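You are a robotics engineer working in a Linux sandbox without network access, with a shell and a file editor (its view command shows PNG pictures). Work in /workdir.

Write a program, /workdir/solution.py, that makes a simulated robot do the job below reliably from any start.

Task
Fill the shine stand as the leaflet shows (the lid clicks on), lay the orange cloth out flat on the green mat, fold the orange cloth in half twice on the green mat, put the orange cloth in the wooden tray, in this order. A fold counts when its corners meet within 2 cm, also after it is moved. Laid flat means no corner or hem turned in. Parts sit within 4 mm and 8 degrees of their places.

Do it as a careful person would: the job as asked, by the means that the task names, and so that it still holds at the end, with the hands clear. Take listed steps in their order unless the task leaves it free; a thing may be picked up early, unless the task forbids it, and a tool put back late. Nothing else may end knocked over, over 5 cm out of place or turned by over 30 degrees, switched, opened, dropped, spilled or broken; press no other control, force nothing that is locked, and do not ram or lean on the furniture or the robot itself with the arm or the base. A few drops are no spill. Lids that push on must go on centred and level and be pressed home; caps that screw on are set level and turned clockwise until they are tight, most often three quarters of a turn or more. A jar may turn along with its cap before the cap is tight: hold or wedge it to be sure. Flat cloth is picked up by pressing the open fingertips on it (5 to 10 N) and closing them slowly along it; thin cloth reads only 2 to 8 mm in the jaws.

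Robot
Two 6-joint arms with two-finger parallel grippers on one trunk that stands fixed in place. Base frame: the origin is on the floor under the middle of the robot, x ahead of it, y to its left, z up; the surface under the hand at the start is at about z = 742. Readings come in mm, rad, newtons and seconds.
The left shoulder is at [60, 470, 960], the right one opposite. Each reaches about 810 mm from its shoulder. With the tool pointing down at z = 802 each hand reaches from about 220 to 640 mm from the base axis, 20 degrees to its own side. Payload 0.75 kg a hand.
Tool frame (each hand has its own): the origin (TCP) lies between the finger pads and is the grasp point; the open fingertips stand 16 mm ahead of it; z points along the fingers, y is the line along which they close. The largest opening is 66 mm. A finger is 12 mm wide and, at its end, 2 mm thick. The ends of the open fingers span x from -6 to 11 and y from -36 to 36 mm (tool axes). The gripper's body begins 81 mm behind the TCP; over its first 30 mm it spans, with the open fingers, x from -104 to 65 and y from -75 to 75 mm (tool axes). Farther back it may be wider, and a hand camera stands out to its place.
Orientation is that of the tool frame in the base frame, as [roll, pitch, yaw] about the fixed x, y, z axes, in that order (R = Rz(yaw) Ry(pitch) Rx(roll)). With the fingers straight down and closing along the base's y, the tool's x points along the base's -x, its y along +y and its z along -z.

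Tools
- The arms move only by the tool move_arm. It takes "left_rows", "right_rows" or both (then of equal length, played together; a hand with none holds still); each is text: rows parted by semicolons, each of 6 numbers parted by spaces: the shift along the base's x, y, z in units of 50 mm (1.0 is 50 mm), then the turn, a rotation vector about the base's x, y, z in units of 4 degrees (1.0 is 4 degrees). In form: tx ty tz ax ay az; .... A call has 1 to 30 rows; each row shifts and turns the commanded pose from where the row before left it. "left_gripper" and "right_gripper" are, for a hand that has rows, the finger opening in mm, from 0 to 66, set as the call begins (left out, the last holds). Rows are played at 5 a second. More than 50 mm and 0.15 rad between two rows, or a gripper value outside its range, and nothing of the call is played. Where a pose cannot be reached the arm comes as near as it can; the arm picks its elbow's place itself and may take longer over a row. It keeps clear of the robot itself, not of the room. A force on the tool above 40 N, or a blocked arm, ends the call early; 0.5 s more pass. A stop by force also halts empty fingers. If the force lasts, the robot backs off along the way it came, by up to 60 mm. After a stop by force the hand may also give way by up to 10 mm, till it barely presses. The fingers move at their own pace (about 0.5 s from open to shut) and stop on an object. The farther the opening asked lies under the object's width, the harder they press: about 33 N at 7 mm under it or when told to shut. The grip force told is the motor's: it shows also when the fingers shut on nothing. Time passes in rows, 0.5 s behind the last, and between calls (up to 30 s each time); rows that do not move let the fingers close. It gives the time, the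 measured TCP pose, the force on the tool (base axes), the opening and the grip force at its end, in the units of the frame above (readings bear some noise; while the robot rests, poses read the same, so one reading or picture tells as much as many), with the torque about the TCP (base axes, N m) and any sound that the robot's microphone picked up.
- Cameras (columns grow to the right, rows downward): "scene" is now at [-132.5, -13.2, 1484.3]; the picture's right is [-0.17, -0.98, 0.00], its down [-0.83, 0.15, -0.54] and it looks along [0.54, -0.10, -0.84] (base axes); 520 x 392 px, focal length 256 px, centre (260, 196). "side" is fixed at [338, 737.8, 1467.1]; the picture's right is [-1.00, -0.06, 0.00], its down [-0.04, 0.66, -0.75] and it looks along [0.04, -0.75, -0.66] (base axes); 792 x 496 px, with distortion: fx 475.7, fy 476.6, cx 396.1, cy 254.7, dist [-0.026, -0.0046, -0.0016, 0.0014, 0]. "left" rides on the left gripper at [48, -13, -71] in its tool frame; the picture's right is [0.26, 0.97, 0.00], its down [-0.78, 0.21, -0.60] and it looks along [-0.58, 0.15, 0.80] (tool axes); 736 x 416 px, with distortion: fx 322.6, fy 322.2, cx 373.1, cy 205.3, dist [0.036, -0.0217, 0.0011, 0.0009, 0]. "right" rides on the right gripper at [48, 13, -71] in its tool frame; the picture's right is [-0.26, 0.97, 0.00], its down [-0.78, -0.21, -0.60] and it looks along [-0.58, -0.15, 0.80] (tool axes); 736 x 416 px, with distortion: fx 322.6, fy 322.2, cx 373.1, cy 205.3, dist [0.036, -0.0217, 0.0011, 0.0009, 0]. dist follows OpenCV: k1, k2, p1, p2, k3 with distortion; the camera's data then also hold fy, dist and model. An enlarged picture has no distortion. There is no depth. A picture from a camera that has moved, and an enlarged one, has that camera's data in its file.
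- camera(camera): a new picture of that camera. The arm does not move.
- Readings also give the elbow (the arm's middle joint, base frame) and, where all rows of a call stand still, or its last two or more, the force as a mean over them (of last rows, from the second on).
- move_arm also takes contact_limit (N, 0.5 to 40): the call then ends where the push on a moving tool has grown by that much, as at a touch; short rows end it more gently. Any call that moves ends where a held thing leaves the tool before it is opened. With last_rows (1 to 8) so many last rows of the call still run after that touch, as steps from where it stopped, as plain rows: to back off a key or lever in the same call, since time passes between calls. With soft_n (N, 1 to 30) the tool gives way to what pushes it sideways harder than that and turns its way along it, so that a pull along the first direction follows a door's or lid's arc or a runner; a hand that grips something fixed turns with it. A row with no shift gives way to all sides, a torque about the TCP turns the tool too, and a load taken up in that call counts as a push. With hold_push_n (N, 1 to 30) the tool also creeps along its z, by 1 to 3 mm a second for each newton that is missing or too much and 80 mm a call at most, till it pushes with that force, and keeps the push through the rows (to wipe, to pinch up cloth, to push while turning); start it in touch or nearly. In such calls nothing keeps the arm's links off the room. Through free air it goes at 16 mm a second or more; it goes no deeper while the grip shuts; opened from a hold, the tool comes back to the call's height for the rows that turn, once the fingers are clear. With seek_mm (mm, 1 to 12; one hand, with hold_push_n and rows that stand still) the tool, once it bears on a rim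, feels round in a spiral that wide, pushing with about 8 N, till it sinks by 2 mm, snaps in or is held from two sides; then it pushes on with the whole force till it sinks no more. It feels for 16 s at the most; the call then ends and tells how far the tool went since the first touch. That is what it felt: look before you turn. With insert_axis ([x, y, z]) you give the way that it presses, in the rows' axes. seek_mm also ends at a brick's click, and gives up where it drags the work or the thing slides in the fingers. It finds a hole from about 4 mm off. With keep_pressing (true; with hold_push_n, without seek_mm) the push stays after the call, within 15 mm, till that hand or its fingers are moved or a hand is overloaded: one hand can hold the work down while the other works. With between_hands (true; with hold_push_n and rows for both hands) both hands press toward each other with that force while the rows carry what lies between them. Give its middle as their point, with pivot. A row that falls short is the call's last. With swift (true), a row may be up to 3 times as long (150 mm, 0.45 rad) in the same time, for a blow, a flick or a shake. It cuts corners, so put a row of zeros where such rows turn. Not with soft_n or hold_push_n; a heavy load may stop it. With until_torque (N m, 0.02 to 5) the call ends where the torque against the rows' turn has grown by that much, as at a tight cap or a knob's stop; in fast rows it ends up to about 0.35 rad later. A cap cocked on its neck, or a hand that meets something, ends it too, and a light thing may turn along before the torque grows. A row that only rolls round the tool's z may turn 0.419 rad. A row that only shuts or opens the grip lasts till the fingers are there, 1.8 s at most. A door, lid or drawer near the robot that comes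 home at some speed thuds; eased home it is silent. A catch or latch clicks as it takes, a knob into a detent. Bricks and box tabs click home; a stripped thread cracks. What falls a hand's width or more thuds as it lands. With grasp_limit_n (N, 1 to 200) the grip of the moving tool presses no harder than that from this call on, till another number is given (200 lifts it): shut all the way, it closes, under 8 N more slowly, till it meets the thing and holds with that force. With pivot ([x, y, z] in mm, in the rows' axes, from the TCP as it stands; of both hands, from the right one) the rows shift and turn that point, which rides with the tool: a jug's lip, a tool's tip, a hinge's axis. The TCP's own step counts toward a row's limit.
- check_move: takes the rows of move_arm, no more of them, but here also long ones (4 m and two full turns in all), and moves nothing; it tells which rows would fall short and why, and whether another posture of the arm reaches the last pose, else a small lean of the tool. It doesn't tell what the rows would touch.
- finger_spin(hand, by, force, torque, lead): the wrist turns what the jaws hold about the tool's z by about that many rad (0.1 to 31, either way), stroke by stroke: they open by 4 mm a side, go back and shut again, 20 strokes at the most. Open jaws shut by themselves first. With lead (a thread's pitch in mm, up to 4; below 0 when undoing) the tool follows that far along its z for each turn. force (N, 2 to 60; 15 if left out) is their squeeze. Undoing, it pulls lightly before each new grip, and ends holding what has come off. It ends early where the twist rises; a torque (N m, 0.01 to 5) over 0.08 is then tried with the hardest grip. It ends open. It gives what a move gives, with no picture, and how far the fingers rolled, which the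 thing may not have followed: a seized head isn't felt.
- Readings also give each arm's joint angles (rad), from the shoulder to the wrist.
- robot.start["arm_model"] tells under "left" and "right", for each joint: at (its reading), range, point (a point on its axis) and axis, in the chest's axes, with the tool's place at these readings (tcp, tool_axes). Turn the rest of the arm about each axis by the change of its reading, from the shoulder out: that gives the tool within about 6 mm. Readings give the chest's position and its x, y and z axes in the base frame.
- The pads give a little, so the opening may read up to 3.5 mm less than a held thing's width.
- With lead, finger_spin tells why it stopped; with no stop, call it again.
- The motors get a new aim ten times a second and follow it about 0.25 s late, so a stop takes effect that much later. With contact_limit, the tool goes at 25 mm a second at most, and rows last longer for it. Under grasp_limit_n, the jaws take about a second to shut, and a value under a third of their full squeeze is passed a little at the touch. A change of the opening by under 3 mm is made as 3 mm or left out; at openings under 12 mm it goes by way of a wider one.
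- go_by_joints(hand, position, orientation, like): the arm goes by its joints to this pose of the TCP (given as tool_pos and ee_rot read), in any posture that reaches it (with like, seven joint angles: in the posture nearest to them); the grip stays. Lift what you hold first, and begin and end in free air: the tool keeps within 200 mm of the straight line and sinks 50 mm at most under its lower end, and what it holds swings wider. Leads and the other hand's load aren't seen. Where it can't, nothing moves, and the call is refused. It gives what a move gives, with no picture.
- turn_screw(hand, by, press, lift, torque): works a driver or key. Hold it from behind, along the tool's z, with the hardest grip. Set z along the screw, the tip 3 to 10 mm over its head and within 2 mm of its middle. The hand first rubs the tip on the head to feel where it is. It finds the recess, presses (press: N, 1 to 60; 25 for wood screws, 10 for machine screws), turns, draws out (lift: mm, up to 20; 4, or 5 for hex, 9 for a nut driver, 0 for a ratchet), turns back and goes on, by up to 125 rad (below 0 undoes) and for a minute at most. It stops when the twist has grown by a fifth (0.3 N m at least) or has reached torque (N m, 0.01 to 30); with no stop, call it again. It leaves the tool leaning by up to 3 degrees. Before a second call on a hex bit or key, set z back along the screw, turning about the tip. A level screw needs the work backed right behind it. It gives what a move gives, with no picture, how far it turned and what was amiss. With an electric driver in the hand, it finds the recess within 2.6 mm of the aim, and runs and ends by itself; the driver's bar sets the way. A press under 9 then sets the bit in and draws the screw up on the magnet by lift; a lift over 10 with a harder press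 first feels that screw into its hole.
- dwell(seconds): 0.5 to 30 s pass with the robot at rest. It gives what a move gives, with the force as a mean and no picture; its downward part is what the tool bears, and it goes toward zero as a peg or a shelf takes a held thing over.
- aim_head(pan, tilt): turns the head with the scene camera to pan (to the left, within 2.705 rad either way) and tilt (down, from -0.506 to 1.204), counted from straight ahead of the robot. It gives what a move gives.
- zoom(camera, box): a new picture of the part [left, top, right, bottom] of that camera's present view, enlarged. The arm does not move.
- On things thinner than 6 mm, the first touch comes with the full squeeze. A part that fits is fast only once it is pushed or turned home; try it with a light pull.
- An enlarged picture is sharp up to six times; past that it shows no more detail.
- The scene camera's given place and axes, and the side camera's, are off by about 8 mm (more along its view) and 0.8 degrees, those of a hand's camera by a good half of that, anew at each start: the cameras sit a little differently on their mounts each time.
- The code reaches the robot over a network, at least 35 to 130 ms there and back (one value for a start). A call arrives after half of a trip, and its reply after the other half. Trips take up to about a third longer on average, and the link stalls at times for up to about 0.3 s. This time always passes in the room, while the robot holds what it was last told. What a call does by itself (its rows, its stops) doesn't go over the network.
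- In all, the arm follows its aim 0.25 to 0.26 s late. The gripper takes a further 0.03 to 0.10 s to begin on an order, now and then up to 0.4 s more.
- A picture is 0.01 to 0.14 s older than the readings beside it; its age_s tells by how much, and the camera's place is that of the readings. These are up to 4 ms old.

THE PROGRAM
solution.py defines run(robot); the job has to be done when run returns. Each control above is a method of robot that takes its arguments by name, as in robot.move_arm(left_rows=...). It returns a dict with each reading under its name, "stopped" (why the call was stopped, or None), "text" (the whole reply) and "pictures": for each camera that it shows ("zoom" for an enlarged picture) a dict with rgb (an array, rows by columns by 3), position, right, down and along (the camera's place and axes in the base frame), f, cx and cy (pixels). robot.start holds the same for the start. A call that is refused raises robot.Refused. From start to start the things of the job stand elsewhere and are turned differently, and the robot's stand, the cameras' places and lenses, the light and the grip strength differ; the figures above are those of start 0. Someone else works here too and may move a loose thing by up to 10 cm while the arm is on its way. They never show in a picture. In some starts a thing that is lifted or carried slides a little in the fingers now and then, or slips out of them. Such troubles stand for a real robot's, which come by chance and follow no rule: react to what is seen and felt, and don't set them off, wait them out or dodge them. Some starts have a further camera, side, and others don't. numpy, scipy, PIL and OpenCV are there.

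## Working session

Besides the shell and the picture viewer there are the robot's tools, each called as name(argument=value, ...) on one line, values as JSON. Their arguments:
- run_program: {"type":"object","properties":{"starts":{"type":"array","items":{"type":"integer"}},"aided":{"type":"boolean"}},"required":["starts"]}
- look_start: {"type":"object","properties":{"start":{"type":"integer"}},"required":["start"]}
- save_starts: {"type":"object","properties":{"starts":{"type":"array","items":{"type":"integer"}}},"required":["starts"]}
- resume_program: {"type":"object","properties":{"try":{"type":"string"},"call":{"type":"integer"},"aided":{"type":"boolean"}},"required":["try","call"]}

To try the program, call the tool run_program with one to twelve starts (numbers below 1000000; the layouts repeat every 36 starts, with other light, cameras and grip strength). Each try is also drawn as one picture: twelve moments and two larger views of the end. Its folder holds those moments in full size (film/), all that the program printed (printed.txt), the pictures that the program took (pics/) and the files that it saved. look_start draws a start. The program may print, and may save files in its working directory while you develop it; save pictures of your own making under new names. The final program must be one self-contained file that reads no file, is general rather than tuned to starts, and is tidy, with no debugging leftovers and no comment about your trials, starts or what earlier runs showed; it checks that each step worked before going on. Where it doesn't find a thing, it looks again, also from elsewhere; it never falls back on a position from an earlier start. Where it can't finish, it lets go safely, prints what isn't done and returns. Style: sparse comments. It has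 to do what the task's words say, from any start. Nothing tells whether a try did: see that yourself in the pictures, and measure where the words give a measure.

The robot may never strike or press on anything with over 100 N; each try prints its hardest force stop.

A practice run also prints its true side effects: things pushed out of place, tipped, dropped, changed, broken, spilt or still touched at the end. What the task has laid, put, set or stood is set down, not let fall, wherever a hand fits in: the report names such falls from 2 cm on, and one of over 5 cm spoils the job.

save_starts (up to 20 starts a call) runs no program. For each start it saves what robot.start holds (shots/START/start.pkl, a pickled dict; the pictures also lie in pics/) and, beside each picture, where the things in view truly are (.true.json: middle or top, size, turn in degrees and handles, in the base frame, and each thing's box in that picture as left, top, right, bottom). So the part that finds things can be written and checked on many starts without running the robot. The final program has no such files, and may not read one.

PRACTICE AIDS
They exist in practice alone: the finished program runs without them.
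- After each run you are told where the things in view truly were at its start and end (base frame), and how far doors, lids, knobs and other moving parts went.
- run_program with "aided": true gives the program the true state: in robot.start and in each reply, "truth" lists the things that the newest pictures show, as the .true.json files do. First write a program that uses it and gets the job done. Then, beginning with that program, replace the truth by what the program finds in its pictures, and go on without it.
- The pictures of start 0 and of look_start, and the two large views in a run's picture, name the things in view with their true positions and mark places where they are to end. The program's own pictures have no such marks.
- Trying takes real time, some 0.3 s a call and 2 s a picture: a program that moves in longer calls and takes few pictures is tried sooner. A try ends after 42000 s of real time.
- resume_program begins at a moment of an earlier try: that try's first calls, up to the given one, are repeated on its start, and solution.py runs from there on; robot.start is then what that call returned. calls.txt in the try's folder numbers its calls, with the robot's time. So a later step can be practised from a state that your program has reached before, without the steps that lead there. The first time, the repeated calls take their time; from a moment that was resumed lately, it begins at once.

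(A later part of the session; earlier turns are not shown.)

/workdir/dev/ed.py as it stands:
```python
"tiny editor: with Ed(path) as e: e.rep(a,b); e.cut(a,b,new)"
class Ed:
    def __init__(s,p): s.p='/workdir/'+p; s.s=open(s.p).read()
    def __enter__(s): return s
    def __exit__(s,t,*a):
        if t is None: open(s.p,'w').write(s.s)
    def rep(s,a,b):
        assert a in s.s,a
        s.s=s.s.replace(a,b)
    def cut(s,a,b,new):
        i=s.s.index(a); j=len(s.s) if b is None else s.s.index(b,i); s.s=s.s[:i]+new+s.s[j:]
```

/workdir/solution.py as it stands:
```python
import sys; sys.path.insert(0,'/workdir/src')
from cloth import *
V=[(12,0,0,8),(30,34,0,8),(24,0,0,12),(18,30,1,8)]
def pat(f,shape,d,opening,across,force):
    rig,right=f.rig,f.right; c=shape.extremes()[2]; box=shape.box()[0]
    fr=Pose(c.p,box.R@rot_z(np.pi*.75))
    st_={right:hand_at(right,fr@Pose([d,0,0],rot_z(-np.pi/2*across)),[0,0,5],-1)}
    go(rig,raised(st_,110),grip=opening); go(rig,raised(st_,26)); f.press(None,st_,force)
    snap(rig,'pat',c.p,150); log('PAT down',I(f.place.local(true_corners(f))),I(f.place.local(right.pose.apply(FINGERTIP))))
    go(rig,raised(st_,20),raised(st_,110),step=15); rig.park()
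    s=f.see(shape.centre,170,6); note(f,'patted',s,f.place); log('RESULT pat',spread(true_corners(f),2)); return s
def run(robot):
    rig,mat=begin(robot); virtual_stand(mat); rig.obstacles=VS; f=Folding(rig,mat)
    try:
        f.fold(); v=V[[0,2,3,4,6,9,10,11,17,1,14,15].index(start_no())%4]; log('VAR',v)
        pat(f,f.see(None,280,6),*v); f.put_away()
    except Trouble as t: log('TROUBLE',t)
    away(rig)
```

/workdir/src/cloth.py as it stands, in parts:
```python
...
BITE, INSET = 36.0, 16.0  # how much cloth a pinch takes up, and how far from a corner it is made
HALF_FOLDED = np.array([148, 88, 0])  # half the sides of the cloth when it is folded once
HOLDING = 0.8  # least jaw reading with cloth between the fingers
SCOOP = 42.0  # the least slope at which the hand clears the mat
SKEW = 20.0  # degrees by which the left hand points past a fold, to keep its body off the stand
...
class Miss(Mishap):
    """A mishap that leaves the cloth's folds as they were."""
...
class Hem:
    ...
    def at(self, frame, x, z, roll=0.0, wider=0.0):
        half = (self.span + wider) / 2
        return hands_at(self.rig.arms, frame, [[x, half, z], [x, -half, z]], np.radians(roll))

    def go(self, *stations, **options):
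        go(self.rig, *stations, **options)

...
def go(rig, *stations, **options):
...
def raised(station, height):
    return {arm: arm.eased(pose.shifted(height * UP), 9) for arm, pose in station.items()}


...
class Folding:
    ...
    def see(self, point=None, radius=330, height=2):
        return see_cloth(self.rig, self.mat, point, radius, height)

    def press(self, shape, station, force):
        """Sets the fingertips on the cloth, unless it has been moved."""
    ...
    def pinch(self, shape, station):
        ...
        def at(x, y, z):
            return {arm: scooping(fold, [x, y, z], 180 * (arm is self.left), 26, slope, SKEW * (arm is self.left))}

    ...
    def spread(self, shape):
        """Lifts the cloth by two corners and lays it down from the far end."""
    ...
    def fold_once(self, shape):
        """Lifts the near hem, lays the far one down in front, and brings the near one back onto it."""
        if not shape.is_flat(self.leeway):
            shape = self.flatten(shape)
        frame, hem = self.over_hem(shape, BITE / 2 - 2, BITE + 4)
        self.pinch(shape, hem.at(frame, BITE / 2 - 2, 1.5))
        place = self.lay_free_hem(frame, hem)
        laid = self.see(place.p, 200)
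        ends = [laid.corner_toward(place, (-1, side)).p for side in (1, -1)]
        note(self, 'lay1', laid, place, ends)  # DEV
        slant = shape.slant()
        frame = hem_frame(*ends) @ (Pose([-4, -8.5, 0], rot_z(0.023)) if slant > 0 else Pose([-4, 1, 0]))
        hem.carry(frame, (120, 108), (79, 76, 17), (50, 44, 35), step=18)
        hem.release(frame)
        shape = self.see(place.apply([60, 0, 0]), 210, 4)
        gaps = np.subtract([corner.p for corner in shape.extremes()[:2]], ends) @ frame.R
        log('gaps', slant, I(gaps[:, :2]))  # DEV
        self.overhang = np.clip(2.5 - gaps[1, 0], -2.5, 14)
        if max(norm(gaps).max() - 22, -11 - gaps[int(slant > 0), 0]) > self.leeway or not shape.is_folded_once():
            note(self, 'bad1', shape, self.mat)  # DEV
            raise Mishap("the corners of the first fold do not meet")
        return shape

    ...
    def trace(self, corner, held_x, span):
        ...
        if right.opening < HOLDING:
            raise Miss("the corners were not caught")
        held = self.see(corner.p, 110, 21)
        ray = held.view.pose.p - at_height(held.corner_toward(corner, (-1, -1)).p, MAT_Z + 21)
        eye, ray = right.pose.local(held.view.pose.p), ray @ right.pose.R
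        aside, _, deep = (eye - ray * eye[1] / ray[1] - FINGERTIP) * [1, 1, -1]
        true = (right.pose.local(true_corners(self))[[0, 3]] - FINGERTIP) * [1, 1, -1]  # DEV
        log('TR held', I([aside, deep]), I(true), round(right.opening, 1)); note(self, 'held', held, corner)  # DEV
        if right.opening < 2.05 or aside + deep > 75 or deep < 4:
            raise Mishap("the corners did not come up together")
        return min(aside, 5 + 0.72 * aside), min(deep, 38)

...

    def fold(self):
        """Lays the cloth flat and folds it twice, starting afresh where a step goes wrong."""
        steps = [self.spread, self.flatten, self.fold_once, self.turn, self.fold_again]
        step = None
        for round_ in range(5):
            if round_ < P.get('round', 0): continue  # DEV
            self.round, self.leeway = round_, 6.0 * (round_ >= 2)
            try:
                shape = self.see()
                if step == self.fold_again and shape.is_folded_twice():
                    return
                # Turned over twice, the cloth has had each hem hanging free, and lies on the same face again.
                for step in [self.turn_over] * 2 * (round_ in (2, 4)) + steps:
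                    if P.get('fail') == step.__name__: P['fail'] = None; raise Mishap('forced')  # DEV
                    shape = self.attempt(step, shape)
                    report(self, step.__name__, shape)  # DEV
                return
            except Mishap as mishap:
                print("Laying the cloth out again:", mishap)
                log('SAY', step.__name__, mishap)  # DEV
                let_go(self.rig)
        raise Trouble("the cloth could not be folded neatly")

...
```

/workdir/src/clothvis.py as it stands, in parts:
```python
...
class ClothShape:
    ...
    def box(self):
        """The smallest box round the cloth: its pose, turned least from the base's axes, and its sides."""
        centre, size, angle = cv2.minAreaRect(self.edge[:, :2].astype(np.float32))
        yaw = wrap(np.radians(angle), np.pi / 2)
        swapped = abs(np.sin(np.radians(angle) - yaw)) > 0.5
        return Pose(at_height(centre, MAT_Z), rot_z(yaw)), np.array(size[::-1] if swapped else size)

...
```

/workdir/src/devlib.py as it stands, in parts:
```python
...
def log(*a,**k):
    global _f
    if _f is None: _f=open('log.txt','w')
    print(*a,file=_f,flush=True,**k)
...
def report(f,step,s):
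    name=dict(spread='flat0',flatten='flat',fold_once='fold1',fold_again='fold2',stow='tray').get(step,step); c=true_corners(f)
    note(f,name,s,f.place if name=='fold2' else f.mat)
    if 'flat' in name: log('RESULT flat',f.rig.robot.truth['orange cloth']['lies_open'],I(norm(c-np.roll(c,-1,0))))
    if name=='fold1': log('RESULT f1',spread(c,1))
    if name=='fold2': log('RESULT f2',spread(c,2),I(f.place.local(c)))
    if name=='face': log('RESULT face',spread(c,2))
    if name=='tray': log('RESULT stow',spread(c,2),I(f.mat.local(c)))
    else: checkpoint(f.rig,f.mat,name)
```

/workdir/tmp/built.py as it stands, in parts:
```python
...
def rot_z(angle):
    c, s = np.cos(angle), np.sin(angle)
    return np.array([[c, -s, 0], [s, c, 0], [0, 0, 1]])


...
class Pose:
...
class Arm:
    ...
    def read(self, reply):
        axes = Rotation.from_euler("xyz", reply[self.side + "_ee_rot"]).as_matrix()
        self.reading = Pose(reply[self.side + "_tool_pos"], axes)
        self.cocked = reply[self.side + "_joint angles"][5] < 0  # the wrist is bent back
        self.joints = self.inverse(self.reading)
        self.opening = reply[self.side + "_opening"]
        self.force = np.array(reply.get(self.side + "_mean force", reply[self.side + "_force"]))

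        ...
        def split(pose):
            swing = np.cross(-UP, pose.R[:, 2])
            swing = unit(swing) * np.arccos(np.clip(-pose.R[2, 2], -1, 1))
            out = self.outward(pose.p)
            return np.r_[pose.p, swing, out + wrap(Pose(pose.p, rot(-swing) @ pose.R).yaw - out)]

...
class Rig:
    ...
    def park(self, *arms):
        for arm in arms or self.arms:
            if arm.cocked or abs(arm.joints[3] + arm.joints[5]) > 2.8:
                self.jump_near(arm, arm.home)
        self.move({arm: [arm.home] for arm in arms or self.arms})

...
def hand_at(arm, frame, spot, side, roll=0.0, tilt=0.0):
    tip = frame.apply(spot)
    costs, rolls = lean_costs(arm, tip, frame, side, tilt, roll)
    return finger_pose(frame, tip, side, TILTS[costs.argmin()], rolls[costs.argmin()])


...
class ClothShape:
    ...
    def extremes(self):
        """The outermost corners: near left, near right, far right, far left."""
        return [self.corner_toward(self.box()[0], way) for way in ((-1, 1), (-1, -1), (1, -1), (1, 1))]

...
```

View /workdir/tmp/v.png

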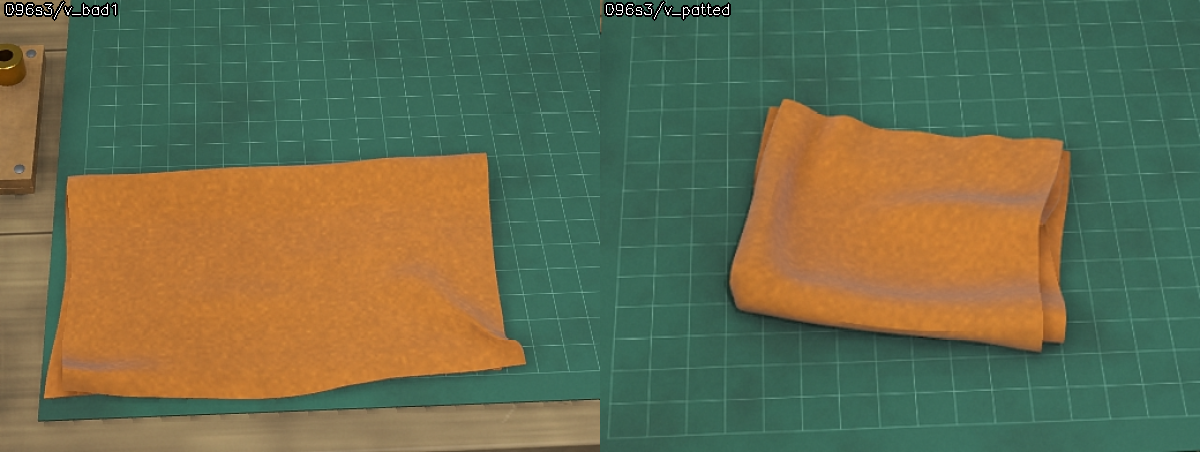

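```bash
cd /workdir; python3 - <<'E'
import glob,re,collections
C=collections.Counter()
for d in sorted(glob.glob('runs/0[789]*')):
    if int(d[5:8])<76: continue
    try: L=open(d+'/log.txt').read().split('\n')
    except: continue
    for i,l in enumerate(L):
        if l.startswith('lift'):
            o=[float(x) for x in re.findall(r' o([\d.]+)',l)]; C[min(o)]+=1
            if .7<min(o)<2.15:
                nx=[x for x in L[i+1:i+9] if x.startswith(('RESULT','SAY','NOTE bad','NOTE turn_over'))][:1]
                print(d[5:],re.findall(r' o([\d.]+)',L[i-1]),o,'redo' if any('SAY' in x for x in L[:i]) else '',nx[0][:70] if nx else '')
print(sorted(C.items()))
E
```

```text
076_start0 ['2.3', '2.0'] [2.3, 2.0]  RESULT f1 xy 21 3d 21 [[-4, -14, 0], [9, -18, 0]]
076_start0 ['2.7', '4.3'] [2.7, 2.0] redo NOTE turn_over FL,FR,NR,NL [[-124,199,1],[-121,-94,1],[-66,-110,1],[-5
076_start0 ['2.3', '2.0'] [2.3, 2.0] redo RESULT flat 1.0 [289,351,299,345]
076_start0 ['4.3', '4.3'] [2.3, 2.0] redo NOTE turn_over FL,FR,NR,NL [[-55,182,1],[-86,-101,5],[-170,-117,1],[-1
076_start11 ['2.4', '2.4'] [2.4, 2.1]  RESULT flat 0.99 [290,348,296,353]
076_start11 ['2.4', '2.1'] [2.1, 2.1]  RESULT f1 xy 12 3d 12 [[-1, -7, 0], [-4, -11, 0]]
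076_start15 ['2.1', '2.3'] [2.1, 2.3]  RESULT flat 0.99 [292,349,294,353]
077_start15 ['2.3', '2.3'] [2.1, 2.3]  RESULT flat 0.99 [292,349,295,355]
077_start15 ['2.3', '2.1'] [2.3, 2.1]  RESULT f1 xy 6 3d 7 [[4, -4, 2], [-6, 0, 0]]
078_start11 ['2.4', '2.4'] [2.4, 2.1]  RESULT flat 0.98 [289,349,295,353]
078_start12 ['2.2', '2.2'] [2.1, 2.2]  RESULT f1 xy 12 3d 12 [[0, -8, 2], [0, -11, 0]]
078_start14 ['2.3', '2.3'] [2.1, 2.3]  RESULT flat 0.98 [292,346,295,353]
078_start14 ['2.3', '2.3'] [2.3, 2.1]  RESULT f1 xy 13 3d 13 [[-3, -8, 0], [0, -12, 0]]
078_start16 ['2.3', '2.3'] [2.1, 2.3]  RESULT flat 0.99 [288,349,295,351]
078_start16 ['2.1', '3.9'] [2.1, 2.6] redo RESULT flat 1.0 [295,357,300,349]
079_start10 ['3.4', '2.3'] [2.7, 2.1]  RESULT flat 0.99 [291,346,294,354]
079_start10 ['2.3', '2.1'] [2.3, 2.1]  RESULT f1 xy 9 3d 9 [[2, -4, 2], [-4, -7, 0]]
080_start85 ['2.1', '2.4'] [2.1, 2.1] redo RESULT flat 0.99 [291,346,293,349]
080_start85 ['2.4', '2.4'] [2.1, 2.1] redo RESULT f1 xy 8 3d 8 [[4, -3, 2], [-6, -4, 0]]
081_start115 ['5.5', '1.9'] [3.7, 1.9] redo RESULT flat 0.24 [122,30,29,130]
081_start115 ['2.6', '1.5'] [2.6, 1.5] redo NOTE turn_over FL,FR,NR,NL [[41,-31,13],[29,85,1],[108,132,1],[88,137,
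081_start115 [] [1.5, 2.2] redo SAY spread the pinch missed
081_start121 ['2.1', '4.1'] [2.1, 2.3]  RESULT flat 0.99 [294,350,295,352]
081_start121 ['3.9', '2.1'] [3.9, 2.1] redo RESULT flat 0.31 [210,28,221,17]
081_start74 ['7.0', '3.0'] [3.5, 2.0] redo RESULT flat 0.3 [139,45,53,202]
081_start76 ['2.0', '8.6'] [2.0, 3.4] redo RESULT flat 0.25 [75,31,117,76]
081_start76 ['1.8', '2.9'] [1.8, 2.7] redo NOTE turn_over FL,FR,NR,NL [[-30,-97,1],[-21,8,1],[-13,52,1],[13,-52,3
081_start82 ['2.2', '10.1'] [2.0, 9.5] redo SAY spread a move was cut short
081_start89 ['2.0', '8.5'] [1.9, 6.5] redo RESULT flat 0.31 [172,65,163,48]
084_start192 ['2.3', '2.3'] [2.3, 2.1] redo RESULT flat 0.97 [296,352,294,337]
084_start192 ['2.3', '2.3'] [2.3, 2.1] redo RESULT f1 xy 10 3d 10 [[6, -7, 3], [1, -2, 2]]
085_start14 ['2.3', '2.3'] [2.1, 2.3]  RESULT flat 0.98 [291,347,295,353]
085_start14 ['2.3', '2.3'] [2.1, 2.1]  RESULT f1 xy 12 3d 12 [[3, -5, 2], [0, -11, 0]]
085_start14 ['3.1', '2.1'] [3.1, 2.1] redo RESULT flat 0.57 [183,349,180,98]
085_start15 ['2.1', '2.3'] [2.1, 2.3]  RESULT flat 0.99 [290,348,295,354]
085_start3 ['2.7', '4.5'] [2.7, 2.1] redo NOTE turn_over FL,FR,NR,NL [[-164,190,1],[-129,-102,1],[-77,-97,5],[-5
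086_start12 ['2.2', '2.2'] [2.1, 2.2] redo RESULT f1 xy 11 3d 11 [[3, -9, 2], [0, -11, 0]]
086_start13 ['1.9', '2.3'] [1.9, 2.3] redo NOTE bad1 FL,FR,NR,NL [[-131,214,33],[-194,-70,1],[-192,-77,1],[-128,2
086_start13 ['1.9', '5.3'] [1.9, 2.3] redo NOTE turn_over FL,FR,NR,NL [[-6,197,6],[-45,-73,1],[-128,-36,1],[-21,2
086_start14 ['2.3', '2.3'] [2.3, 2.1]  RESULT flat 0.98 [292,347,295,351]
086_start14 ['2.3', '2.3'] [2.3, 2.1]  RESULT f1 xy 9 3d 10 [[0, -5, 2], [2, -9, 1]]
086_start14 ['2.3', '2.1'] [2.3, 2.1] redo NOTE turn_over FL,FR,NR,NL [[-101,182,1],[-65,-110,2],[1,-97,3],[-8,19
086_start14 ['2.1', '2.3'] [1.8, 2.3] redo RESULT f1 xy 19 3d 28 [[1, -19, -20], [-8, -9, -10]]
086_start15 ['2.1', '2.3'] [2.1, 2.3]  RESULT flat 0.99 [291,348,296,354]
086_start15 ['5.7', '5.0'] [2.1, 2.1] redo RESULT flat 0.95 [295,332,292,323]
086_start15 ['2.7', '2.3'] [2.7, 2.1] redo RESULT f1 xy 33 3d 34 [[22, -24, 9], [-3, -5, 1]]
086_start16 ['2.1', '2.3'] [2.1, 2.3]  RESULT flat 0.99 [293,349,294,352]
086_start9 ['2.8', '2.6'] [1.0, 2.5] redo NOTE turn_over FL,FR,NR,NL [[-81,41,1],[-82,-80,1],[-81,-105,1],[-27,1
087_start13 ['1.9', '2.3'] [1.5, 2.3]  RESULT f1 xy 11 3d 17 [[0, -10, 13], [-10, -3, 0]]
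087_start13 ['1.9', '3.0'] [1.9, 2.7] redo RESULT flat 0.85 [299,270,292,289]
087_start14 ['2.3', '2.3'] [2.1, 2.3]  RESULT f1 xy 11 3d 11 [[1, -7, 2], [1, -11, 1]]
087_start14 ['9.6', '2.1'] [3.1, 2.1] redo NOTE turn_over FL,FR,NR,NL [[-91,220,1],[-105,-75,1],[-36,-100,10],[-2
087_start14 ['2.6', '2.1'] [2.6, 2.1] redo NOTE bad1 FL,FR,NR,NL [[-86,196,18],[-143,-95,4],[-145,-101,2],[-92,18
087_start14 ['3.6', '2.9'] [2.1, 2.9] redo RESULT flat 0.85 [294,273,289,273]
087_start14 ['2.3', '3.1'] [2.1, 3.1] redo NOTE turn_over FL,FR,NR,NL [[-20,198,6],[-6,-92,22],[-30,-96,1],[-27,1
087_start14 [] [1.8, 3.9] redo SAY spread both layers came up
087_start14 [] [2.1, 7.0] redo SAY spread both layers came up
087_start15 ['2.3', '2.3'] [2.1, 2.3]  RESULT flat 0.99 [290,347,296,354]
087_start15 ['2.3', '2.3'] [2.1, 2.1]  RESULT f1 xy 8 3d 8 [[5, -5, 2], [1, -8, 1]]
087_start15 ['2.1', '5.0'] [2.1, 3.1] redo RESULT flat 0.44 [126,20,292,232]
087_start15 ['2.1', '10.5'] [2.1, 9.9] redo NOTE turn_over FL,FR,NR,NL [[-72,31,1],[-35,-65,3],[-36,-95,2],[-30,19
087_start16 ['2.1', '2.3'] [2.1, 2.3]  RESULT flat 0.99 [293,349,295,352]
087_start16 ['2.1', '5.5'] [2.1, 2.6] redo RESULT flat 0.45 [137,8,292,216]
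087_start16 [] [2.9, 0.8] redo SAY turn_over the pinch missed
088_start216 ['2.2', '2.2'] [2.2, 2.0]  NOTE turn_over FL,FR,NR,NL [[-68,190,4],[-74,-102,6],[-199,-110,1],[-1
088_start218 ['2.3', '2.3'] [2.3, 2.1]  RESULT flat 0.98 [290,349,295,353]
088_start218 ['2.1', '2.3'] [2.1, 2.1]  RESULT f1 xy 9 3d 9 [[3, -6, 2], [1, -9, 1]]
088_start221 ['2.3', '2.3'] [2.1, 2.3]  SAY turn_over a move was cut short
094_start254 ['2.4', '2.4'] [2.4, 2.0]  RESULT flat 0.99 [291,346,295,352]
094_start254 ['2.0', '2.7'] [2.0, 2.7]  RESULT f1 xy 9 3d 9 [[5, -5, 2], [3, -7, 1]]
094_start361 ['2.3', '2.3'] [2.3, 2.1]  RESULT flat 0.98 [292,348,295,353]
094_start361 ['2.3', '2.3'] [2.1, 2.1]  RESULT f1 xy 6 3d 6 [[5, -2, 2], [0, -6, 1]]
094_start368 ['2.4', '2.4'] [2.0, 2.4] redo RESULT flat 1.0 [298,356,293,346]
095_start372 ['2.2', '2.3'] [2.1, 2.2]  RESULT f1 xy 9 3d 9 [[7, -4, 2], [-1, -8, 0]]
095_start48 ['2.1', '2.3'] [2.1, 2.3]  RESULT flat 1.0 [291,348,292,348]
095_start48 ['2.1', '2.3'] [2.1, 2.1]  RESULT f1 xy 10 3d 10 [[0, -8, 2], [3, -9, 1]]
096_start0 ['2.3', '2.0'] [2.3, 2.0]  RESULT f1 xy 12 3d 12 [[4, -9, 2], [-7, -9, 3]]
096_start10 ['4.0', '2.3'] [2.7, 2.1]  RESULT flat 0.99 [291,348,294,354]
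096_start10 ['2.3', '2.1'] [2.3, 2.1]  RESULT f1 xy 8 3d 8 [[4, -6, 2], [0, -7, 1]]
096_start11 ['2.4', '2.4'] [2.1, 2.1]  RESULT f1 xy 9 3d 9 [[6, -3, 2], [-2, -8, 0]]
096_start15 ['2.3', '3.6'] [2.1, 2.5]  RESULT flat 0.99 [292,348,295,353]
096_start15 ['2.3', '2.3'] [2.1, 2.1]  RESULT f1 xy 10 3d 10 [[4, -7, 2], [5, -8, 1]]
096_start3 ['2.4', '2.1'] [2.4, 1.5]  NOTE bad1 FL,FR,NR,NL [[-205,217,1],[-197,-76,1],[-196,-92,5],[-202,20
[(0.0, 15), (0.4, 1), (0.8, 1), (1.0, 1), (1.5, 4), (1.8, 3), (1.9, 5), (2.0, 12), (2.1, 57), (2.2, 132), (2.3, 139), (2.4, 80), (2.5, 8), (2.6, 7), (2.7, 11), (2.8, 3), (2.9, 3), (3.0, 1), (3.1, 2), (3.4, 3), (3.6, 1), (3.8, 2), (4.2, 1), (4.6, 1), (4.8, 1)]
```

```bash
cd /workdir; PYTHONPATH=dev python3 - <<'E'
from ed import Ed
with Ed('src/cloth.py') as e:
    e.rep('''        self.pinch(shape, hem.at(frame, BITE / 2 - 2, 1.5))
''','''        self.pinch(shape, hem.at(frame, BITE / 2 - 2, 1.5))
        if min(arm.opening for arm in self.rig.arms) < TWO_LAYERS - 0.1:
            raise Miss("only the very hem was caught")
''')
    e.rep('''HOLDING = 0.8  # least jaw reading with cloth between the fingers
''','''HOLDING, TWO_LAYERS = 0.8, 2.05  # least jaw readings with cloth between the fingers
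''')
    e.rep('right.opening < 2.05 or','right.opening < TWO_LAYERS or')
    e.rep('''    def fold(self):
''','''    def pat(self, shape):
        """Presses the four corners down onto each other."""
        frame = Pose(shape.extremes()[2].p, shape.box()[0].R @ rot_z(0.75 * np.pi))
        station = {self.right: hand_at(self.right, frame, [30, 0, 5], -1)}
        go(self.rig, raised(station, 110), raised(station, 26), grip=34)
        self.press(shape, station, 8)
        go(self.rig, raised(station, 20), raised(station, 110), step=15)
        self.rig.park()
        return self.see(shape.centre, 170, 6)

    def fold(self):
''')
    e.rep('self.turn, self.fold_again]','self.turn, self.fold_again, self.pat]')
    e.rep('if step == self.fold_again and shape','if step in steps[-2:] and shape')
with Ed('src/devlib.py') as e:
    e.rep("    if name=='face': log(","    if name=='pat': log('RESULT pat',spread(c,2))\n    if name=='face': log(")
E
python3 dev/build.py solution.py && python3 dev/lint.py solution.py; cat dev/build.py; sed -n '1,30p' solution.py; cat src/calib.py | grep -v "# DEV"
```

```text
undefined set() lines 2079
"build.py [out]: the single-file program"
import re,sys
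out=[]
for m in 'core calib clear things fill pair clothvis cloth main'.split():
    t=''.join(l for l in open('/workdir/src/%s.py'%m) if not re.match(r'from \w+ import \*',l) and not l.rstrip().endswith('# DEV'))
    out.append(t.strip('\n')+'\n')
s='"""Fills the shine stand, lays the cloth flat, folds it twice and puts it in the tray."""\n'+'\n\n'.join(out)
open((sys.argv[1:] or ['/workdir/solution.py'])[0],'w').write(s)
"""Fills the shine stand, lays the cloth flat, folds it twice and puts it in the tray."""
import copy
from contextlib import suppress

import cv2
import numpy as np
from scipy import ndimage
from scipy.optimize import least_squares
from scipy.spatial.transform import Rotation

# ---------------------------------------------------------------- geometry (mm, rad)

UP = np.array([0.0, 0.0, 1.0])
TOOL_DOWN = np.diag([-1.0, 1.0, -1.0])
POSE_SCALE = np.array([1, 1, 1, 0.003, 0.003, 0.003])
MAT_Z = 742.0
TABLE_Z = MAT_Z - 2


def rot(vector):
    return cv2.Rodrigues(np.asarray(vector, float))[0]


def rotvec(matrix):
    return Rotation.from_matrix(matrix).as_rotvec()


def rot_y(angle):
    c, s = np.cos(angle), np.sin(angle)
    return np.array([[c, 0, s], [0, 1, 0], [-s, 0, c]])
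from core import *
from devlib import *

# ---------------------------------------------------------------- calibration on the mat

MAT_HALF, GRID_PITCH, GRID_HALF = 220.0, 20.0, 200.0
# Outline of the fully open finger on the tool's +y side: tip, inner edge, outer edge.
FINGER_EDGES = [((7.5, 32.95, 16.28), (0.8, 32.88, 16.19), 6),
                ((-3.0, 33.32, 12.3), (-23.95, 39.18, -45.4), 14),
                ((13.51, 66.91, -28.37), (10.1, 36.56, 9.4), 14)]


def misfit(view, points, pixels, normals):
    return ((view.project(points) - pixels) * normals).sum(1)


def match_grid(view, mat, reach):
    """Finds the mat's printed lines within reach mm of where the view expects them."""
    lines = np.arange(-GRID_HALF, GRID_HALF + 1, GRID_PITCH)
    a, b = (v.ravel() for v in np.meshgrid(lines, np.r_[lines[:-1] + 6, lines[:-1] + 14]))
    points = mat.apply(np.r_[np.c_[a, b, 0 * a], np.c_[b, a, 0 * a]])
    tangents = np.repeat([mat.R[:, 1], mat.R[:, 0]], len(a), 0)
    pixels, normals = view.across(points, tangents)
    scale = np.abs(misfit(view, points + np.cross(tangents, UP), pixels, normals))
    green = cv2.morphologyEx((greenness(view.rgb) > 0.12).astype(np.uint8), cv2.MORPH_CLOSE, disc(2))
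    light = np.log(view.rgb[..., :2].sum(2, dtype=np.float32) + 10)
    ridges = (blur(light, 0.8) - blur(light, 2.2)) * cv2.erode(green, disc(3))
    offsets = np.arange(-30, 30.1, 0.5)
    scores = profiles(ridges, pixels, normals, offsets, (-3, -1.5, 0, 1.5, 3))
    scores[np.abs(offsets) > np.maximum(scale * reach, 1.6)[:, None]] = 0
    shift, height = peaks(scores, offsets)
    keep = (height > 0.015) & (scale > 0.4) & view.inside(pixels, 4) & (view.pose.local(points)[:, 2] > 20)
    return points[keep], (pixels + shift[:, None] * normals)[keep], normals[keep]


def fit_grid(view, mat, reaches):
    """The view moved to where the grid puts it, and the matches; None where they disagree."""
    for reach in reaches:
        found = match_grid(view, mat, reach)
        if len(found[0]) < 50:
            return None
        fit = solve(lambda x: np.r_[misfit(view.moved(x), *found), 0.02 * x / POSE_SCALE], np.zeros(6),
                    POSE_SCALE, loss="cauchy", f_scale=max(0.4, reach / 3))
        view = view.moved(fit.x)
    close = np.abs(misfit(view, *found)) < 0.8
    return (view, [column[close] for column in found]) if close.mean() > 0.75 else None


def green_square(view):
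    mask = largest_blob(cv2.morphologyEx((greenness(view.rgb) > 0.17).astype(np.uint8), cv2.MORPH_CLOSE, disc(2)))
    if not mask.any():
        return None
    centre, size, angle = cv2.minAreaRect(view.on_level(outline(mask), MAT_Z)[:, :2].astype(np.float32))
    if np.abs(np.array(size) / (2 * MAT_HALF) - 1).max() > 0.12:
        return None
    return Pose(at_height(centre, MAT_Z), rot_z(wrap(np.radians(angle), np.pi / 2)))


def find_mat(rig):
    """Finds the mat and corrects the head camera's pose on it."""
    for pan, tilt in ((-0.06, 0.88), (-0.15, 0.8), (0.1, 0.95), (-0.4, 0.88), (0.4, 0.88)):
        rig.take(rig.robot.aim_head(pan=pan, tilt=tilt))
        rig.take(rig.robot.dwell(seconds=0.5))
        rig.head = View(rig.robot.camera(camera="scene")["pictures"]["scene"])
        rough = green_square(rig.head)
        if rough is None:
            continue
        view = rig.head_view(rough.p - [25, 0, 0], 310)
        mat = green_square(view) or rough
        points, tangents = rectangle(np.zeros(3), MAT_HALF - 0.5, MAT_HALF - 0.5, 40)
        points, tangents = mat.apply(points), tangents @ mat.R.T
        for reach in (20, 5):
            pixels, normals = view.across(points, tangents)
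            offsets = np.arange(-reach, reach + 0.1, 0.5)
            slopes = -np.gradient(profiles(greenness(view.rgb), pixels, normals, offsets), axis=1)
            shift, height = peaks(slopes, offsets)
            keep = (height > 0.015) & view.inside(pixels, 3)
            found = points[keep], (pixels + shift[:, None] * normals)[keep], normals[keep]
            view = view.moved(solve(lambda x: np.r_[misfit(view.moved(x), *found), 0.02 * x / POSE_SCALE],
                                    np.zeros(6), POSE_SCALE, loss="cauchy").x)
        fit = fit_grid(view, mat, (5, 2))
        if fit:
            rig.head = rig.head.placed(fit[0].pose)
            return mat
    raise Trouble("the green mat was not found")


def align_by_colour(arm, shots, fingers, head, mat):
    """A rough calibration, under which the hand sees green where the head camera does."""
    patches = []
    for q, view in shots:
        small = cv2.resize(view.rgb, None, fx=0.125, fy=0.125, interpolation=cv2.INTER_AREA)
        coloured = np.ptp(small, axis=2) > 0.2 * small.max(2) + 6
        rows, columns = np.nonzero(cv2.erode(coloured.astype(np.uint8), np.ones((3, 3))))
        if len(rows):
            pixels = np.c_[columns, rows] * 8 + 3.5
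            spots = mat.local(view.placed(arm.camera(q, arm.calibration)).on_level(pixels, MAT_Z))
            near = (np.abs(spots[:, :2]) < MAT_HALF + np.array([40, 110])).all(1)
            patches.append((q, view.rays(pixels)[near] @ view.pose.R, greenness(small)[rows, columns][near]))

    def residuals(x):
        parts = [3 * x / CALIBRATION_SPREAD, misfit(shots[0][1].placed(arm.mount(x)), *fingers) / 2]
        for q, rays, seen in patches:
            if len(seen) > 50:
                camera = arm.camera(q, x)
                error = sample(reference, head.project(meet_level(camera.p, rays @ camera.R.T, MAT_Z))) - seen
                parts.append((error - np.median(error)) / 0.1)
        return np.concatenate(parts)

    for width in (24, 10, 4):
        reference = blur(greenness(head.rgb), width * head.scale(mat.p))
        arm.calibration = solve(residuals, arm.calibration, CALIBRATION_SPREAD, max_nfev=12).x


def finger_edges(opening):
    points, tangents = join(segment(*edge) for edge in FINGER_EDGES)
    points = points + [0, opening / 2 - 33, 0]
    return np.r_[points, points * [1, -1, 1]], np.r_[tangents, tangents * [-1, 1, -1]]


def finger_mask(view, opening):
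    """The part of a hand's picture that its fingers cover; the view is given in the tool's frame."""
    mask = np.zeros(view.rgb.shape[:2], np.uint8)
    for side in (1, -1):
        tip, inner, outer = view.project((np.array([edge[:2] for edge in FINGER_EDGES]) + [0, opening / 2 - 33, 0])
                                         * [1, side, 1])
        tip = tip + 0.2 * (tip - tip[::-1])
        wedge = [outer[1] + 9 * (outer[0] - outer[1]), *tip, inner[0] + 9 * (inner[1] - inner[0])]
        cv2.fillPoly(mask, [np.int32(wedge)], 1)
    return cv2.dilate(mask, disc(5))


def hand_view(rig, arm):
    view = View(rig.robot.camera(camera=arm.side)["pictures"][arm.side]).placed(arm.mount(arm.calibration))
    view.hidden = finger_mask(view, arm.opening)
    return view.placed(arm.camera(arm.joints, arm.calibration))


def look_from_hand(rig, arm, point, turn=0.0, distance=190.0):
    """A picture from the empty hand with point in the clear space beyond the fingertips."""
    yaw = arm.outward(point) + turn
    pose = arm.easy_tool(point + distance * UP, yaw)
    for _ in range(4):
        camera = pose @ arm.mount(arm.calibration)
        pose = arm.easy_tool(pose.p + point - camera.apply(distance * unit([0, -0.25, 1])), yaw)
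        pose = arm.easy_tool(at_height(pose.p, max(pose.p[2], TABLE_Z + 145)), yaw)
    rig.move({arm: [pose]}, grip=66, rest=3)
    return hand_view(rig, arm)


def fit_fingers(arm, views):
    """Places the camera on its mount by the outline of the fingers, which are dark in all views."""
    brightness = blur(np.percentile([view.rgb.max(2) for view in views], 70, axis=0), 0.7)
    dark, light = np.percentile(brightness, [20, 70])
    points, tangents = finger_edges(arm.opening)
    for reach, ceiling in ((45, 0.4), (12, 0.6), (3, 2)):
        pixels, normals = views[0].placed(arm.mount(arm.calibration)).across(points, tangents)
        offsets = np.arange(-reach, reach + 0.1, 0.5)
        levels = np.minimum((profiles(brightness, pixels, normals, offsets) - dark) / (light - dark), ceiling)
        shift, height = peaks(np.gradient(levels, axis=1), offsets)
        keep = (height > 0.025) & views[0].inside(pixels, 3)
        found = points[keep], (pixels + shift[:, None] * normals)[keep], normals[keep]
        arm.calibration = solve(lambda x: np.r_[misfit(views[0].placed(arm.mount(x)), *found), x / CALIBRATION_SPREAD],
                                arm.calibration, CALIBRATION_SPREAD / 10).x
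    return found


def fit_arm(arm, shots, head, mat):
    """Fits the arm's calibration to its (joints, view) shots; tells whether they bear it out."""
    lens = shots[0][1]

    def errors(x):
        return [misfit(lens.placed(arm.camera(q, x)), *found) for q, found in grids]

    def residuals(x):
        return np.concatenate([error * 8 / np.sqrt(len(error)) for error in errors(x)]
                              + [x / CALIBRATION_SPREAD * 0.5, misfit(lens.placed(arm.mount(x)), *fingers)])

    arm.calibration = np.zeros(15)
    fingers = fit_fingers(arm, [view for _, view in shots])
    align_by_colour(arm, shots, fingers, head, mat)
    for reaches in ((9, 5, 2, 1), (3, 1)):
        fits = [(q, fit_grid(view.placed(arm.camera(q, arm.calibration)), mat, reaches)) for q, view in shots]
        grids = [(q, fit[1]) for q, fit in fits if fit]
        start = arm.calibration
        while len(grids) >= 3:
            arm.calibration = solve(residuals, start, CALIBRATION_SPREAD / 10).x
            misfits = [np.median(np.abs(error)) for error in errors(arm.calibration)]
            if max(misfits) < 0.9:
                break
            del grids[np.argmax(misfits)]
    return len(grids) >= 5 and len(fingers[0]) > 45 and np.abs(arm.calibration / CALIBRATION_SPREAD).max() < 5


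def calibrate_hands(rig, mat):
    """Learns where each hand and its camera truly are from pictures of the mat's grid."""
    # Place from the mat's middle, turn and lean in degrees.
    stations = {rig.left: [(-150, 240, 170, -50, 0), (-60, 230, 150, -95, 10), (50, 260, 160, -140, 10),
                           (20, 330, 190, -90, 0), (-190, 330, 180, -70, 15), (-200, 170, 150, 0, -5),
                           (-170, 150, 150, -50, 25), (-100, 200, 190, -70, 5), (-20, 240, 170, -110, 15),
                           (-180, 220, 170, -30, 10), (-40, 200, 140, -150, 10), (-120, 260, 150, -80, -10)],
                rig.right: [(-150, -160, 170, 30, 0), (-20, -190, 130, 90, 0), (100, -160, 140, 130, 20),
                            (-110, -60, 150, 70, 25), (-200, -20, 150, -20, 0), (-200, -170, 130, -10, 15),
                            (-170, -220, 110, 50, -5), (-100, -220, 190, 60, 5), (20, -210, 170, 100, 15),
                            (-180, -140, 170, 20, 10), (-40, -200, 140, 150, 10), (-120, -260, 150, 80, -10)]}
    shots = {arm: [] for arm in rig.arms}
    pending = list(rig.arms)
    for index in range(len(stations[rig.left])):
        rig.move({arm: [arm.easy_tool(mat.p + stations[arm][index][:3], *np.radians(stations[arm][index][3:]))]
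                  for arm in pending}, grip=66, rest=3)
        for arm in pending:
            shots[arm].append((arm.joints, hand_view(rig, arm)))
        if index in (6, 9, 11):
            pending = [arm for arm in pending if not fit_arm(arm, shots[arm], rig.head, mat)]
        if not pending:
            return
    raise Trouble("the %s hand could not be calibrated" % pending[0].side)


def recentre(rig, mat):
    """Shifts the frame, which came from the head camera, so that the shoulders are in their places."""
    shift = -at_height(np.mean([arm.calibration[12:] for arm in rig.arms], 0), 0)
    rig.head = rig.head.placed(rig.head.pose.shifted(shift))
    for arm in rig.arms:
        arm.calibration[12:] += shift
        arm.aim = arm.aim.shifted(shift)
    return mat.shifted(shift)
```

```bash
cd /workdir; grep -v "# DEV" src/things.py; sed -n '/^# -* the job/,$p' solution.py
```

```text
from core import *
from calib import *

# ---------------------------------------------------------------- rigid things

# Weights on the logarithms of red, green and blue that tell a piece from what is round it.
DARK, LIGHT, BLUE, YELLOW, RED = np.array([[-0.2, -0.3, -0.3], [0, 0.2, 0.7], [-0.6, 0, 0.6], [0.4, 0.3, -0.7],
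                                           [0.8, -1.1, 0.3]])
ANY_EDGE = np.zeros(3)


def lathe(*rings, at=(0, 0)):
    """Points on circles, each given as (radius, height)."""
    return np.concatenate([circle(at_height(at, z), radius, 48)[0] for radius, z in rings])


def slab(half_x, half_y, low, high, rounding=0.0, at=(0, 0)):
    ball = lathe(*[(np.cos(a), np.sin(a)) for a in np.linspace(-1.5, 1.5, 9)])[::3] if rounding else np.zeros((1, 3))
    corners = [(at[0] + x * (half_x - rounding), at[1] + y * (half_y - rounding), z)
               for x in (-1, 1) for y in (-1, 1) for z in (low + rounding, high - rounding)]
    return np.concatenate([corner + rounding * ball for corner in corners])


def log_colours(rgb):
    return np.log(blur(rgb, 0.7) + 8)


def silhouette(view, pose, pieces):
    """Points, pixels, outward normals and tints along the outlines of convex pieces, the top one first."""
    found, hulls = [], []
    for points, tint in pieces:
        pixels = view.project(pose.apply(points)).astype(np.float32)
        ring = cv2.convexHull(pixels, clockwise=True, returnPoints=False)[:, 0]
        ring = np.r_[ring, ring[0]]
        run = np.r_[0, np.cumsum(norm(np.diff(points[ring], axis=0)))]
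        stops = np.linspace(0, run[-1], int(np.clip(run[-1] / 3, 16, 90)), endpoint=False) + 0.1
        spots, ahead = (np.stack([np.interp(stops + shift, run, column) for column in points[ring].T], -1)
                        for shift in (0, 0.2))
        at, normals = view.across(pose.apply(spots), (ahead - spots) @ pose.R.T)
        keep = view.inside(at, 3) & (sample(view.hidden, at[None])[0] == 0)
        for hull in hulls:
            keep &= [cv2.pointPolygonTest(hull, (float(x), float(y)), True) < -1 for x, y in at]
        hulls.append(pixels[ring])
        found.append((spots[keep], at[keep], normals[keep], np.tile(tint, (keep.sum(), 1))))
    return join(found)


def match_edges(view, colours, pose, pieces, reach):
    """Finds the pieces' outlines within reach mm; also tells how many points were sought."""
    points, pixels, normals, tints = silhouette(view, pose, pieces)
    if len(points) == 0:
        return (points, pixels, normals), 0
    span = np.ceil(max(reach * view.scale(pose.apply(points)).mean(), 2))
    offsets = np.arange(-span, span + 0.1, 0.5)
    changes = -np.gradient(profiles(colours, pixels, normals, offsets, (-1, 0, 1)), axis=1)
    unsigned = 0.55 * np.minimum(norm(changes), 0.1 + 0.1 * norm(changes))
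    slopes = np.where(tints.any(1)[:, None], (changes * tints[:, None]).sum(2), unsigned)
    shift, height = peaks(slopes * (1 - 0.5 * (offsets / span) ** 2), offsets)
    keep = height > 0.018
    return (points[keep], (pixels + shift[:, None] * normals)[keep], normals[keep]), len(points)


def fit_pose(views, pieces, pose, spread, reaches=(6, 3, 1.5, 0.8), pivot=(0, 0, 0)):
    """The pose that fits the pictures best, and the share of the outline that is seen there.

    spread tells how far the pose may shift along, and turn about, its own axes at pivot."""
    colours = [log_colours(view.rgb) for view in views]
    free = np.diag(np.array(spread, float))[np.flatnonzero(spread)]
    x, support = np.zeros(len(free)), 0.0

    def place(x):
        return pose @ Pose(pivot).moved(x @ free) @ Pose(pivot).inverse()

    def errors(x):
        moved = place(x)
        return np.concatenate([misfit(view, moved.apply(points), pixels, normals)
                               for view, (points, pixels, normals) in zip(views, matches)])

    for reach in reaches:
        matches, sought = zip(*[match_edges(*pair, place(x), pieces, reach) for pair in zip(views, colours)])
        if len(errors(x)) < 14:
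            return pose, 0.0
        slack = max(0.5, reach * views[0].scale(pose.apply(pivot)) / 4)
        x = solve(lambda x: np.r_[errors(x), x * 0.5], x, np.full(len(x), 0.1), loss="cauchy", f_scale=slack).x
        support = (np.abs(errors(x)) < 2 * slack).sum() / max(sum(sought), 30)
    return place(x), support


def level_grid(centre, half, z):
    return np.stack(np.mgrid[-half[0]:half[0]:2.0, -half[1]:half[1]:2.0, 0:1], -1)[:, :, 0] + at_height(centre, z)


def shades(view):
    """Red over green, green over blue and brightness, each against the table's wood."""
    logs = log_colours(view.rgb)
    image = np.dstack([logs[..., :2] - logs[..., 1:], logs[..., 1]])
    wood = (np.abs(image[..., :2] - [0.16, 0.4]) < [0.14, 0.2]).all(2) & (view.hidden == 0)
    return image - np.float32(np.median(image[wood], 0) if wood.mean() > 0.05 else [0.15, 0.35, 4.9])


class Patch:
    """A level cut through a thing, and its shade with the leeway of that."""

    def __init__(self, z, half, radius, shade, leeway):
        self.z, self.half, self.radius, self.shade, self.leeway = z, half, radius, shade, leeway

    def scores(self, view, image, grid, yaws):
        pixels = view.project(grid + self.z * UP)
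        like = np.exp(-0.5 * norm((image - self.shade) / self.leeway) ** 2) * (view.hidden == 0)
        plan = sample(like, pixels) * view.inside(pixels)
        size = int(norm(self.half) + self.radius + 10) // 2
        window = 2.0 * np.stack(np.mgrid[-size:size + 1, -size:size + 1], -1)
        scores = []
        for yaw in yaws:
            distance = box_distance(window @ rot_z(yaw)[:2, :2], self.half, self.radius)
            inside, border = distance < 0, (distance > 3) & (distance < 10)
            scores.append(cv2.filter2D(plan, -1, inside / inside.sum() - 0.7 * border / border.sum()))
        return np.maximum(scores, 0)


class Kind:
    """What a thing looks like; its own frame lies in the middle of its foot."""

    def __init__(self, name, half, radius, height, pieces, patches, period=0, enough=0.55):
        self.name, self.half, self.radius, self.height = name, np.array(half, float), radius, height
        self.pieces, self.patches, self.period, self.enough = pieces, patches, np.radians(period), enough

    def refine(self, views, pose):
        reaches = (24, 12, 6, 3, 1.5, 0.8)[0 if self.half.min() > 100 else 2:]
        return fit_pose(views, self.pieces, pose, [6, 6, 0, 0, 0, 0.08 if self.period else 0], reaches)

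    def search(self, view, centre, half, foot=TABLE_Z):
        """The likeliest pose of the thing, standing within half of centre, and its support."""
        grid = level_grid(centre, half, foot)
        yaws = np.radians(np.arange(0, 180, 6)) if self.period else [0.0]
        image = shades(view)
        scores = np.prod([patch.scores(view, image, grid, yaws) for patch in self.patches], 0)
        scores **= 1 / len(self.patches)
        top = scores.max(0)
        cells = np.argwhere((top == ndimage.maximum_filter(top, 11)) & (top > max(0.15, 0.5 * top.max())))
        fits = [self.refine([view], Pose(grid[i, j], rot_z(yaws[scores[:, i, j].argmax()] + turn)))
                for i, j in sorted(cells, key=lambda cell: -top[tuple(cell)])[:4]
                for turn in np.arange(0, max(self.period - 0.1, 0.1), np.pi / 2)]
        return max(fits, key=lambda fit: fit[1], default=(None, 0.0))


TIN = Kind("wax tin", (0, 0), 26, 29,
           [(lathe((23.05, 29)), DARK)],
           [Patch(29, (0, 0), 22, (0.07, -0.18, -0.8), (0.08, 0.07, 0.35))], enough=0.62)
LID = Kind("tin lid", (0, 0), 27, 10,
           [(lathe((18.5, 10)), BLUE), (lathe((21.3, 10)), YELLOW), (lathe((27, 9), (27, 5)), BLUE)],
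           [Patch(9, (0, 0), 26, (-0.56, -0.92, -0.6), (0.2, 0.2, 0.35))])
BRUSH = Kind("brush", (52, 14), 3, 30,
             [(slab(54.7, 16.75, 12.5, 30.2, 4), RED)],
             [Patch(24, (51, 13), 3, (0.56, -0.18, -0.65), (0.2, 0.14, 0.5))], period=180)
BOTTLE = Kind("bottle", (0, 0), 16, 70,
              [(lathe((9.6, 69.7), (9.6, 56.3)), DARK), (lathe((9.6, 56.3), (16, 48.3), (16, 31)), LIGHT),
               (lathe((16, 31), (16, 22.5)), DARK), (lathe((16, 22.5), (16, 0)), BLUE)],
              [Patch(64, (0, 0), 10, (-0.14, -0.32, -1.1), (0.1, 0.12, 0.6)),
               Patch(28, (0, 0), 13, (-0.13, -0.27, 0.3), (0.08, 0.1, 0.35))])
DAUBER = Kind("dauber", (0, 0), 13, 106,
              [(lathe((12.8, 104.3), (11, 88.3)), DARK), (lathe((11.4, 88.3), (11.4, 80)), YELLOW),
               (lathe((5.5, 80), (5.5, 2), (4, 0)), YELLOW)],
              [Patch(98, (0, 0), 13, (-0.02, -0.22, -0.9), (0.08, 0.09, 0.55)),
               Patch(12, (18, 18), 1, (-0.33, -0.42, -0.5), (0.12, 0.12, 0.5))], enough=0.48)

STAND_TOP, BUSH_TOP = 18.0, 38.0
TIN_POCKET, BOTTLE_POCKET, SLOT, BUSH = (-24.4, 50.1), (-24.4, -45.0), (35.6, 25.0), (35.5, -66.3)
STAND = Kind("shine stand", (65, 90), 0, STAND_TOP,
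             [(lathe((5.6, BUSH_TOP), at=BUSH), DARK), (lathe((12, BUSH_TOP), (12, STAND_TOP), at=BUSH), YELLOW),
              (lathe((26.9, STAND_TOP), at=TIN_POCKET), DARK), (lathe((16.8, STAND_TOP), at=BOTTLE_POCKET), DARK),
              (slab(15.1, 52.1, STAND_TOP, STAND_TOP, at=SLOT), DARK)]
             + [(lathe((3.6, STAND_TOP), (2.5, STAND_TOP + 1), at=(56.3 * x, 81.2 * y)), BLUE)
                for x in (-1, 1) for y in (-1, 1)] + [(slab(65, 90, 0, STAND_TOP), YELLOW)],
             [Patch(14, (65, 90), 0, (0.12, 0.16, 0), (0.06, 0.08, 0.5))], period=360)
TRAY = Kind("wooden tray", (128, 114), 0, 26,
            [(slab(127, 113, 0, 25.5, 2), 0.5 * DARK + RED)],
            [Patch(16, (128, 114), 0, (0.2, 0, -0.6), (0.1, 0.12, 0.45))], period=180)


def find_plate(view, centre, half):
    """The blue plate of the next job, as a pose and half sides; None if it is not in view."""
    grid = level_grid(centre, half, TABLE_Z + 6)
    pixels = view.project(grid)
    blue = (norm((sample(shades(view), pixels)[..., :2] - [-0.45, -0.66])) < 0.17) & view.inside(pixels)
    blue = cv2.morphologyEx(blue.astype(np.uint8), cv2.MORPH_OPEN, disc(2))
    if blue.sum() < 1500:
        return None
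    middle, size, angle = cv2.minAreaRect(grid[largest_blob(blue) > 0][:, :2].astype(np.float32))
    return Pose(at_height(middle, TABLE_Z), rot_z(np.radians(angle))), np.array(size) / 2
# ---------------------------------------------------------------- the job

def get_ready(rig):
    """Finds the mat and calibrates the cameras and the hands on it."""
    for arm in rig.arms:
        rig.jump(arm, arm.home)
    mat = find_mat(rig)
    calibrate_hands(rig, mat)
    rig.park()
    return recentre(rig, mat)


def run(robot):
    rig = Rig(robot)
    to_do = ["fill the shine stand", "lay the cloth flat and fold it twice", "put the cloth in the tray"]
    try:
        mat = get_ready(rig)
        filling = Filling(rig, mat)
        filling.fill()
        to_do.pop(0)
        rig.obstacles = filling.solids()[1:]
        folding = Folding(rig, mat)
        folding.fold()
        to_do.pop(0)
        folding.put_away()
        print("The job is done.")
    except (Trouble, robot.Refused) as trouble:
        print("Stopped: %s. Not done: %s." % (trouble, "; ".join(to_do)))
        let_go(rig)
```

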